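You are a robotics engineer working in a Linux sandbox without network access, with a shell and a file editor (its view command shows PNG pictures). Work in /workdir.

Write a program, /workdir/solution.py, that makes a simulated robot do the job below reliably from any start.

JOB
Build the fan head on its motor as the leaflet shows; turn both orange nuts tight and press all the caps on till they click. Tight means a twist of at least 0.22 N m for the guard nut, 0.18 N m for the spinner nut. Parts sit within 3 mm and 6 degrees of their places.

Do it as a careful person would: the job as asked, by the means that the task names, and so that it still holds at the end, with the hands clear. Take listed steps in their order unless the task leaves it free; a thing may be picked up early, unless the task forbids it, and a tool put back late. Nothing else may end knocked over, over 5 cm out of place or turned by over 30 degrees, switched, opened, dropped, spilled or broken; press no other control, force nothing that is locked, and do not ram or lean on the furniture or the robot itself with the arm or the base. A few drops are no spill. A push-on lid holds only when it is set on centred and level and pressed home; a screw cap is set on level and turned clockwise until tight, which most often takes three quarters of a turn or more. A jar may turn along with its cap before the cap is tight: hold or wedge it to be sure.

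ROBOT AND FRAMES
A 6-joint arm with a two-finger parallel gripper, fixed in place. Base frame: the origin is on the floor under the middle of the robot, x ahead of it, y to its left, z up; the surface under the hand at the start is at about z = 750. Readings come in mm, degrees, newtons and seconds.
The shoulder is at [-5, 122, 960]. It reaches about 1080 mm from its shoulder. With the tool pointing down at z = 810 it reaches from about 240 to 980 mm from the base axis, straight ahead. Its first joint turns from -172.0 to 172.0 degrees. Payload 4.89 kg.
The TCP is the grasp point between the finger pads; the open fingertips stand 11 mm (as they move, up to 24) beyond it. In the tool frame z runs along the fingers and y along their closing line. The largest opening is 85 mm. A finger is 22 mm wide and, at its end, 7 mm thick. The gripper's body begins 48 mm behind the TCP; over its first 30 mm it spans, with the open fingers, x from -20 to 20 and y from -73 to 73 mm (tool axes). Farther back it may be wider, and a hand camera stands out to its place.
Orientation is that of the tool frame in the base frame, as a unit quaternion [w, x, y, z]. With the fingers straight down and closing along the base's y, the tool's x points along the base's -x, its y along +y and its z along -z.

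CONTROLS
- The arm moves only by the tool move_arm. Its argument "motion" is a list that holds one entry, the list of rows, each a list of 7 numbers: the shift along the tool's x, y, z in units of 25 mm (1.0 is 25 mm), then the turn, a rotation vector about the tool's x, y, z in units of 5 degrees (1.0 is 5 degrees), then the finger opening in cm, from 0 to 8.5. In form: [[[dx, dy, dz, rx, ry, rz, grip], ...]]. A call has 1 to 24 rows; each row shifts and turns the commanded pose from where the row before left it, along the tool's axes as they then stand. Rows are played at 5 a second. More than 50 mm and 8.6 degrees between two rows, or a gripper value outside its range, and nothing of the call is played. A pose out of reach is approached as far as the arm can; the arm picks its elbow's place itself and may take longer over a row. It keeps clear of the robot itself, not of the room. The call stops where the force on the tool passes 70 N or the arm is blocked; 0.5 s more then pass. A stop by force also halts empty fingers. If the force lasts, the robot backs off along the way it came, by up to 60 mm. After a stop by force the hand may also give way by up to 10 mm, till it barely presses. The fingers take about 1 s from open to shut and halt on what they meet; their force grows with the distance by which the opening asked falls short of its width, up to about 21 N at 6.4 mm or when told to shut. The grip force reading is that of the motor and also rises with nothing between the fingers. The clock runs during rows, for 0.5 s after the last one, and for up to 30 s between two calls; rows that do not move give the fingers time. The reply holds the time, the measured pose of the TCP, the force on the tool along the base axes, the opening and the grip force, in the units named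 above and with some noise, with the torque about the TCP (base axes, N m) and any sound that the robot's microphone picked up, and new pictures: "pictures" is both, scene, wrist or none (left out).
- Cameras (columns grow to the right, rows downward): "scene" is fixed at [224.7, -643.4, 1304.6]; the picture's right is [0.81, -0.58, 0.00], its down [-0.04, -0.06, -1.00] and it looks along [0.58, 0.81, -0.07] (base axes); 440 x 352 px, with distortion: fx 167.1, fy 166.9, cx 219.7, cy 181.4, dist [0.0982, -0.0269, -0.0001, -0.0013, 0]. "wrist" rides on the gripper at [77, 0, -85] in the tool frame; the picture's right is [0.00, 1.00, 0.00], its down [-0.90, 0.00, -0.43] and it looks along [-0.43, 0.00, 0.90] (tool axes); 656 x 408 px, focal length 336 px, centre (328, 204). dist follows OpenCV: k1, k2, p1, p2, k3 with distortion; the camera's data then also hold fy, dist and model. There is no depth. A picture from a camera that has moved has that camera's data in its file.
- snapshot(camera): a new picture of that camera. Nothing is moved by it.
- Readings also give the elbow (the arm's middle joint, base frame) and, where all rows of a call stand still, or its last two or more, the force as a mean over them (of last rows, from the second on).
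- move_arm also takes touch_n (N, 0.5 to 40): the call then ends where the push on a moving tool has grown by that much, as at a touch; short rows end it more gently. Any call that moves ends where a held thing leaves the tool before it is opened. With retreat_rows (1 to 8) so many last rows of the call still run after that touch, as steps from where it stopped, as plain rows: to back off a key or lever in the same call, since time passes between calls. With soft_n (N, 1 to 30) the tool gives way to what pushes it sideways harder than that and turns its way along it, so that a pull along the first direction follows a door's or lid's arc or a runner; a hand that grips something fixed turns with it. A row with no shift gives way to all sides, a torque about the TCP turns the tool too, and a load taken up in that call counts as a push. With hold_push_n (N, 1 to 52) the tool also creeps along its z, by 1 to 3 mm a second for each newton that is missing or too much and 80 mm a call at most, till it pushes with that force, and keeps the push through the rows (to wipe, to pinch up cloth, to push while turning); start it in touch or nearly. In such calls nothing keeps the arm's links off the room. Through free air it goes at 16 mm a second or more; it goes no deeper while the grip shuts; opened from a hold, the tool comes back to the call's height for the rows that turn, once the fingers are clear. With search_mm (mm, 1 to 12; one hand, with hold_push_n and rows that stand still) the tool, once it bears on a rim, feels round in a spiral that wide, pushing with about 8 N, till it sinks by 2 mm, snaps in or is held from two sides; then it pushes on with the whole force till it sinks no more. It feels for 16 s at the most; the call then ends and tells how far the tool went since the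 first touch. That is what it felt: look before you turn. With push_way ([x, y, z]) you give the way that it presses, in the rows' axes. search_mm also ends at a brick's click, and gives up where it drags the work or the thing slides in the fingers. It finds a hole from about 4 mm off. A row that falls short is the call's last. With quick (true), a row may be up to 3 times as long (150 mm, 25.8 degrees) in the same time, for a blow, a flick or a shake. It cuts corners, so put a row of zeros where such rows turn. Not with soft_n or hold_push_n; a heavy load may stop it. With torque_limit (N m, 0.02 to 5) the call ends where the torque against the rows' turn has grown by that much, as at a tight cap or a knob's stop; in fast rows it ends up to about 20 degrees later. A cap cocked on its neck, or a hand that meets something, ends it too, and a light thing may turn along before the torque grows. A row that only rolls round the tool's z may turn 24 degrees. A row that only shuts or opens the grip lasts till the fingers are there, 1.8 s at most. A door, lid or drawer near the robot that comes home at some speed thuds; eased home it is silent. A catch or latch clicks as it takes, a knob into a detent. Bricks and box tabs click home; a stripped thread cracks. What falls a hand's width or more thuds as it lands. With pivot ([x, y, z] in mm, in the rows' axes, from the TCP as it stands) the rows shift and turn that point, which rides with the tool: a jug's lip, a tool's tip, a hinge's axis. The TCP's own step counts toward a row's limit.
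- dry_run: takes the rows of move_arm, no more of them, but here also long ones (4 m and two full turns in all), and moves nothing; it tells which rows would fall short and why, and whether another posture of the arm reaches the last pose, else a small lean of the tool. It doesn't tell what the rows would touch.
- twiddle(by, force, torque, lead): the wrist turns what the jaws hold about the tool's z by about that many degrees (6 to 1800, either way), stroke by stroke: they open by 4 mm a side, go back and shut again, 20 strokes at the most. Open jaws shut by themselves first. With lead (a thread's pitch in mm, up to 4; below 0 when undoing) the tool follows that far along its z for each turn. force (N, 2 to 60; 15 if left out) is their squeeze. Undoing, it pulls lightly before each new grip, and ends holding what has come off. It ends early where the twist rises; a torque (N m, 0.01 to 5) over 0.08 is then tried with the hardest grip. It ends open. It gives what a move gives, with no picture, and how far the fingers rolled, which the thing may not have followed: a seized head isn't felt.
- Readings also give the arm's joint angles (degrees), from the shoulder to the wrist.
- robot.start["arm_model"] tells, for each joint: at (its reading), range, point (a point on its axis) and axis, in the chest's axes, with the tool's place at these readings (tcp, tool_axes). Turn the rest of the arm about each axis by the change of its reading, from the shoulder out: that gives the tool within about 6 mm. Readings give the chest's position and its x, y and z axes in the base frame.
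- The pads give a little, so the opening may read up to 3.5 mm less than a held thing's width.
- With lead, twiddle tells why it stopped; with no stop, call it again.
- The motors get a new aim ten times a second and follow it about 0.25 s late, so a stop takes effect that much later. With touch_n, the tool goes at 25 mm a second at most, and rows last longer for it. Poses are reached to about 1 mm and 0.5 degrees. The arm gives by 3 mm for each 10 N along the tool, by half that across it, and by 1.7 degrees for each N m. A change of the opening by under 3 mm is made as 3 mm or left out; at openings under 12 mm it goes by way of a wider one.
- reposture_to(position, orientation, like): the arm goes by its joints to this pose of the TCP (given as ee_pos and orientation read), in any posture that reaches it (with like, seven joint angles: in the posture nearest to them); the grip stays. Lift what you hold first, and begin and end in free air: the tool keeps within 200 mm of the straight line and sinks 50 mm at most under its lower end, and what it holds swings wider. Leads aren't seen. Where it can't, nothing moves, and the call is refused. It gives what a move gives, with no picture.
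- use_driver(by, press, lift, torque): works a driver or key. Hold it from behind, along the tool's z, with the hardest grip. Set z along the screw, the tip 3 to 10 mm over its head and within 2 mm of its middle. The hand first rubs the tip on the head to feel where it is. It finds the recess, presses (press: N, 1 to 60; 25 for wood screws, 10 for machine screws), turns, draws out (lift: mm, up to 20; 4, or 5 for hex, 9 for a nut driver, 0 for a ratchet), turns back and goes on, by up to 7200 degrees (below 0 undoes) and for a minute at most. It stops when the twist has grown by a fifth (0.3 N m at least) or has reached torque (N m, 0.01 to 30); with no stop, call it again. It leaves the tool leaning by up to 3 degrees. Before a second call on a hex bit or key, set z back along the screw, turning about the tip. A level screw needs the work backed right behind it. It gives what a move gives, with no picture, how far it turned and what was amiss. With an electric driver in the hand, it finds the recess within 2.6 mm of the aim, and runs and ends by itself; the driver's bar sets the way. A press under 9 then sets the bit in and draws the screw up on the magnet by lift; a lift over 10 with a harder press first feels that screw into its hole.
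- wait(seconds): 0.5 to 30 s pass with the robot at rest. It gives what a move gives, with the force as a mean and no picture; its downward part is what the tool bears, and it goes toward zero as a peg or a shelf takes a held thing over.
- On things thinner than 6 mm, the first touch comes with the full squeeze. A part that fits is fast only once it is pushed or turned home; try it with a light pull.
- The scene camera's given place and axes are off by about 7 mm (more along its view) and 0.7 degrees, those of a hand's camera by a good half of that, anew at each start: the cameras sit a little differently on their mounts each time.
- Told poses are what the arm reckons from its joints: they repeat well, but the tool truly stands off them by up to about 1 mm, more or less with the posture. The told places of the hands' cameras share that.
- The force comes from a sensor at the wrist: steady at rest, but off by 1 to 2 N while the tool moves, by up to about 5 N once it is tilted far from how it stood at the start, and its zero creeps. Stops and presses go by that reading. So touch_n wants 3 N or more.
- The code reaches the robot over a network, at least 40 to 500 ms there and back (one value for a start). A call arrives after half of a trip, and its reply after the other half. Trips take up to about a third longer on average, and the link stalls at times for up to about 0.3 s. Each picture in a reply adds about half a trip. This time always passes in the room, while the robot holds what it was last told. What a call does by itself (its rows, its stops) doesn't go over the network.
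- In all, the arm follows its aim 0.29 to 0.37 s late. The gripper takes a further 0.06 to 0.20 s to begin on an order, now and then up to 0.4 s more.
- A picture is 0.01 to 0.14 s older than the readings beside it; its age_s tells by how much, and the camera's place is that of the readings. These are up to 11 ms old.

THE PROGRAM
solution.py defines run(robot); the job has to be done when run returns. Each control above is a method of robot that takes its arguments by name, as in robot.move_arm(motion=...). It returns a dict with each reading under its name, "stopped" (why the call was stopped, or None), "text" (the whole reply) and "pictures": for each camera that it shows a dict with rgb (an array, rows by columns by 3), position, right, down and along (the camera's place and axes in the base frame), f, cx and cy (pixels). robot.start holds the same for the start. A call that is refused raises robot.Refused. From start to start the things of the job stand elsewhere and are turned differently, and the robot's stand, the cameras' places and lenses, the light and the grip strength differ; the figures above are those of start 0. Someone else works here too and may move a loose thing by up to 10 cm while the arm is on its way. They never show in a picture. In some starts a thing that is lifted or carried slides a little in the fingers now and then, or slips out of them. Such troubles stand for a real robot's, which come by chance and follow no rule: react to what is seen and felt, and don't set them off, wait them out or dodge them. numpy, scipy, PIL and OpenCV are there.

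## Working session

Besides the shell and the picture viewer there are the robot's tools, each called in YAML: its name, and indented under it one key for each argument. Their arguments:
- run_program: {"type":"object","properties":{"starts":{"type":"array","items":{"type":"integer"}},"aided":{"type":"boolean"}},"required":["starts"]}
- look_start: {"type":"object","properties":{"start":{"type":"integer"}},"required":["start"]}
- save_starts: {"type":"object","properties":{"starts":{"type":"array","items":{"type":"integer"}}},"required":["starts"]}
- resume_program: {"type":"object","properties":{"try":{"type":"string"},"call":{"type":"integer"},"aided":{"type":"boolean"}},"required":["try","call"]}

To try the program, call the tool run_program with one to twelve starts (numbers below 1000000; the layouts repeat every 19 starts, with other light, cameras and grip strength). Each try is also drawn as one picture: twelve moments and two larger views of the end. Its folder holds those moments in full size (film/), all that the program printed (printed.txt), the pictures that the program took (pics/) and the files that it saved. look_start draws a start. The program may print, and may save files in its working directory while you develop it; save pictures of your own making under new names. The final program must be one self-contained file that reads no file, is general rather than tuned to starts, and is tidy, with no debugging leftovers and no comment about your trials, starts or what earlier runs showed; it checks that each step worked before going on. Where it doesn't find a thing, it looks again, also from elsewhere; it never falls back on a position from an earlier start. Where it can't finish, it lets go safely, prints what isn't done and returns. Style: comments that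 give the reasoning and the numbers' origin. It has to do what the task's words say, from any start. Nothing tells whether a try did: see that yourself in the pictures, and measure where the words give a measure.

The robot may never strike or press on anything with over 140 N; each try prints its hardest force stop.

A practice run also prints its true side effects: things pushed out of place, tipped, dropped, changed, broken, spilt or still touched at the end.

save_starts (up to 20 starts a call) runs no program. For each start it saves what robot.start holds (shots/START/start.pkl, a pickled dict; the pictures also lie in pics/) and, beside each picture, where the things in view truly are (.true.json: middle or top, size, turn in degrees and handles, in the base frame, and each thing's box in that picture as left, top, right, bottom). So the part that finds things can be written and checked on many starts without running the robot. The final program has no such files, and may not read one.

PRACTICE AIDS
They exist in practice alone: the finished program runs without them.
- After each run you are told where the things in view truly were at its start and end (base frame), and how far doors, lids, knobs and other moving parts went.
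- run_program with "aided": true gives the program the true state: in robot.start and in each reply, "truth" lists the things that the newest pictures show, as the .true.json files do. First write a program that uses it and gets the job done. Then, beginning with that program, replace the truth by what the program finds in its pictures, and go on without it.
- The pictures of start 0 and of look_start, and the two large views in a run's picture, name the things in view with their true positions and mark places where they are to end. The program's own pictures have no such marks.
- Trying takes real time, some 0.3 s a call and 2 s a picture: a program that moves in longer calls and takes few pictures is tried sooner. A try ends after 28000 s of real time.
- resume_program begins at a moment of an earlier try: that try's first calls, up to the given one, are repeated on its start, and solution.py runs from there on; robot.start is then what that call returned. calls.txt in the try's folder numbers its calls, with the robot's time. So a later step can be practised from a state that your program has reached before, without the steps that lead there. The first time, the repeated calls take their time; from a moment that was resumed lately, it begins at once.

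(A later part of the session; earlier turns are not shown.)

View /workdir/tmp/slips.png

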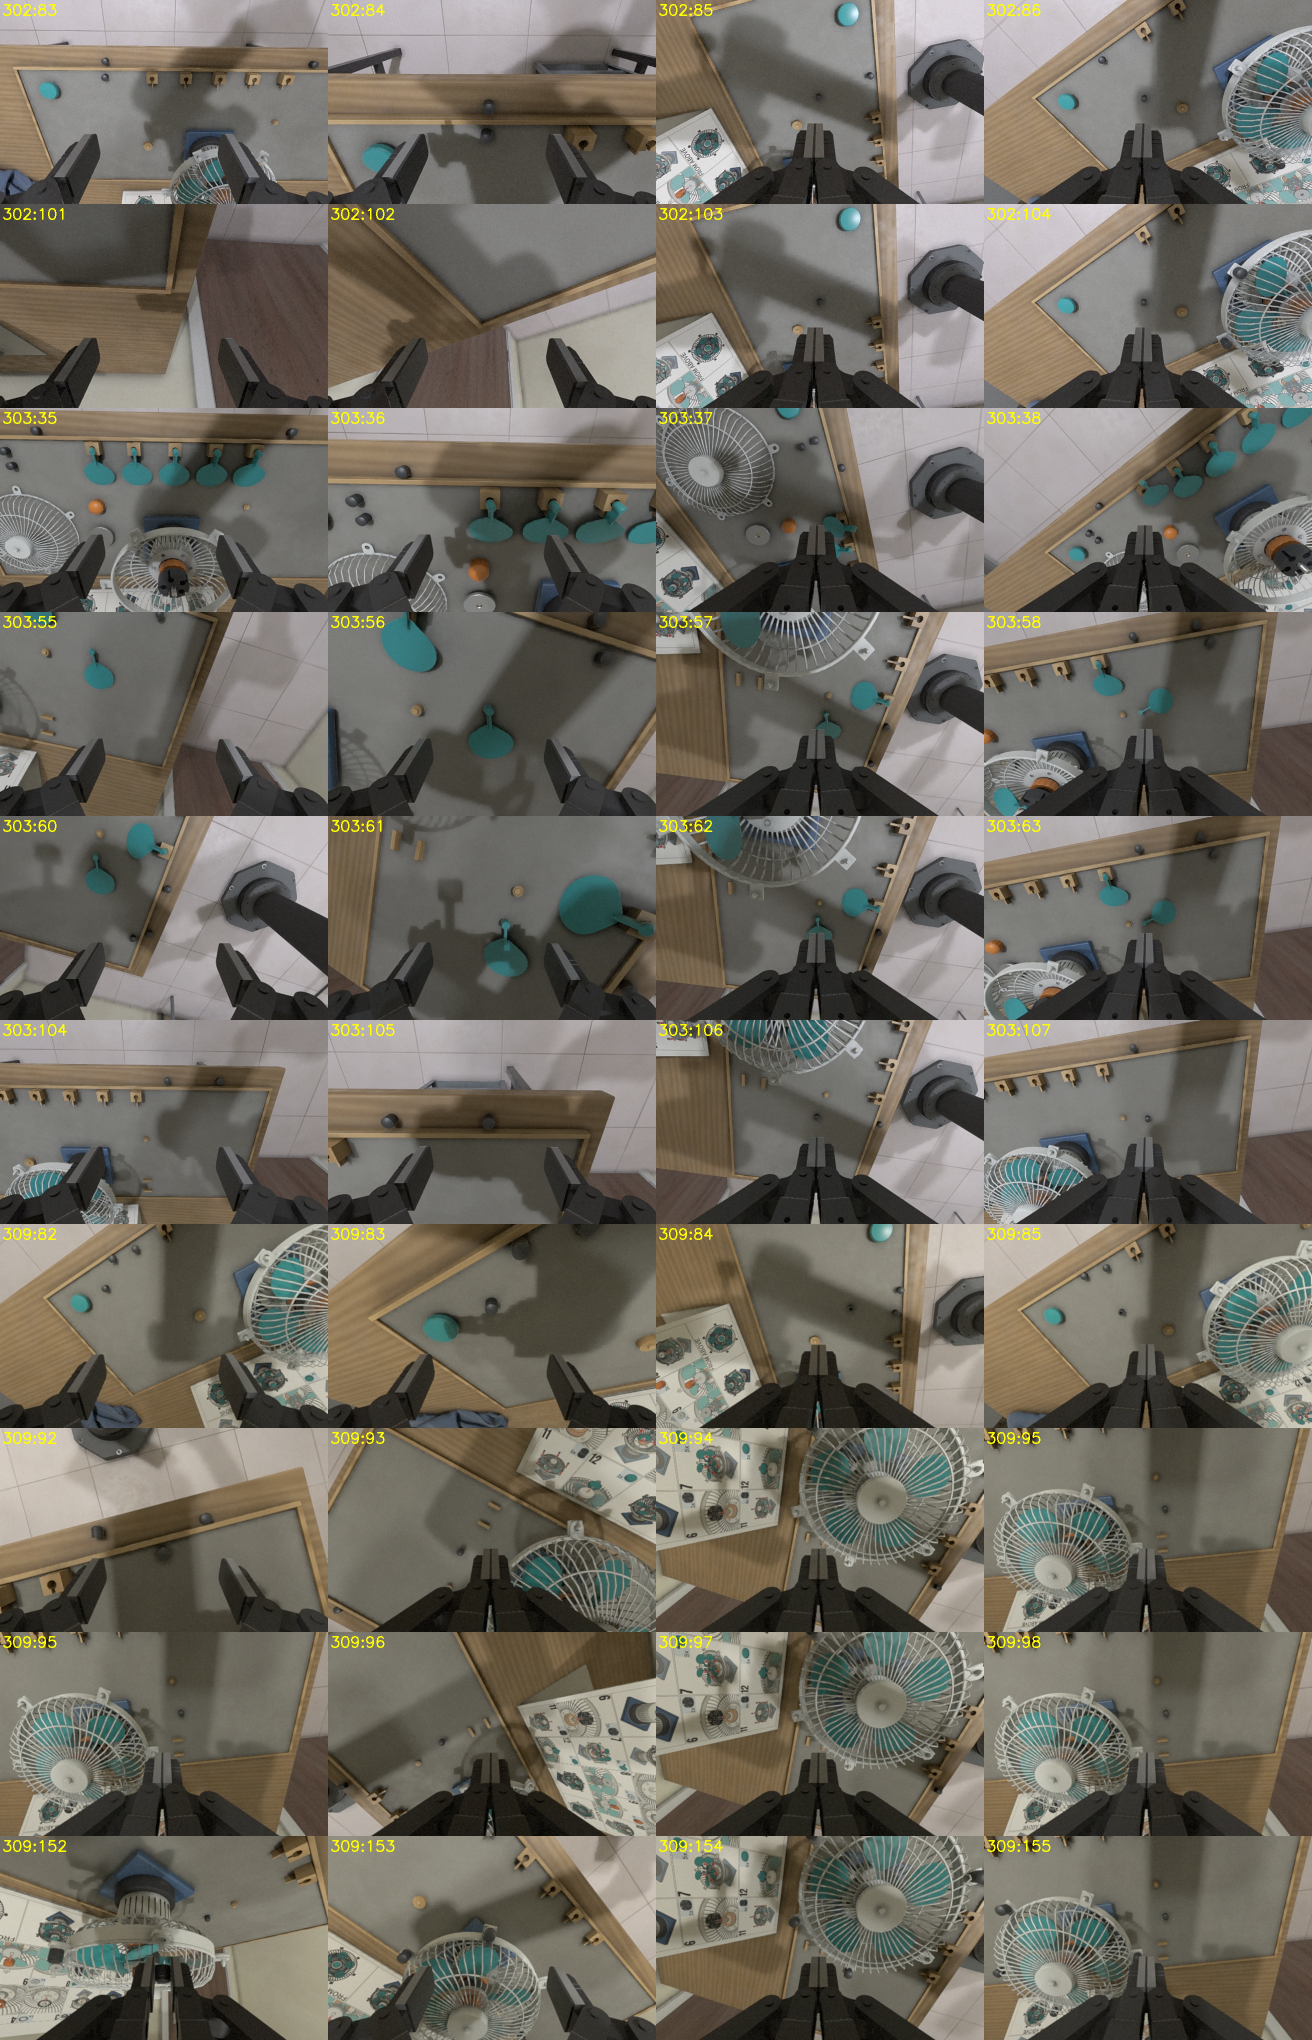

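```bash
cd /workdir && for s in 300 305 311; do cmp solution.py runs/030_start$s/solution.py && echo "same as $s"; done; python -m py_compile solution.py && grep -n -E "^import|^from|open\(|np\.load|pickle|imwrite|imread|truth|print\(|TODO|start [0-9]|trial" solution.py; sed -n 1,25p solution.py; tail -25 solution.py
```

```text
same as 300
same as 305
same as 311
5:from dataclasses import dataclass
6:from functools import lru_cache
7:from itertools import product
9:import cv2
10:import numpy as np
11:from scipy.spatial.transform import Rotation
444:        trials = SAMPLES[:, :len(x)] * width
452:                scores = scores + edges.score(trials @ slopes)
461:            x = x + trials[np.argmax(scores / count - 0.02 * ((x + trials) ** 2).sum(axis=1))]
1685:        print(f"The fan head is built, both nuts are tight, and {job.arm.clicks} of {caps} caps were heard to click.")
1687:        print(f"Stopped: {trouble}. Not done: {', '.join(kind.name for kind in job.left_to_do())}.")
1691:        print(f"The hand could not be cleared: {trouble}.")
"""Builds the fan head on its motor, in the order of the leaflet.

Units are mm, degrees, newtons and seconds; places are in the base frame unless said otherwise.
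"""
from dataclasses import dataclass
from functools import lru_cache
from itertools import product

import cv2
import numpy as np
from scipy.spatial.transform import Rotation

# ------------------------------------------------------------------------------------ geometry

EX, EY, UP = np.eye(3)
FLAT = np.array([1.0, 1.0, 0.0])
FINGERS_DOWN = np.diag([-1.0, 1.0, -1.0])


def turn(vector):
    """The matrix of a rotation vector."""
    return Rotation.from_rotvec(np.array(vector, float), degrees=True).as_matrix()


def turn_of(matrix):
                    self.take(kind, spare_goals(thing, UPRIGHT, bench.tray, obstacles))
                    self.unless_lost(self.put_down)

    def left_to_do(self):
        return [kind for kind in ORDER if sum(thing.kind is kind for thing in self.bench.built) < kind.count]

    def stand_clear(self):
        """Sets down what is still held, and lifts the open hand clear."""
        if self.plan:
            self.put_aside()
        self.arm.follow(self.arm.opening + LET_GO, (self.arm.pose.at_height(self.bench.clear_height() + 30), 30))


def run(robot):
    job = Job(robot)
    try:
        job.build()
        caps = sum(kind.count for kind in CAPS)
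        print(f"The fan head is built, both nuts are tight, and {job.arm.clicks} of {caps} caps were heard to click.")
    except (Trouble, robot.Refused) as trouble:
        print(f"Stopped: {trouble}. Not done: {', '.join(kind.name for kind in job.left_to_do())}.")
    try:
        job.stand_clear()
    except (Trouble, robot.Refused) as trouble:
        print(f"The hand could not be cleared: {trouble}.")
```

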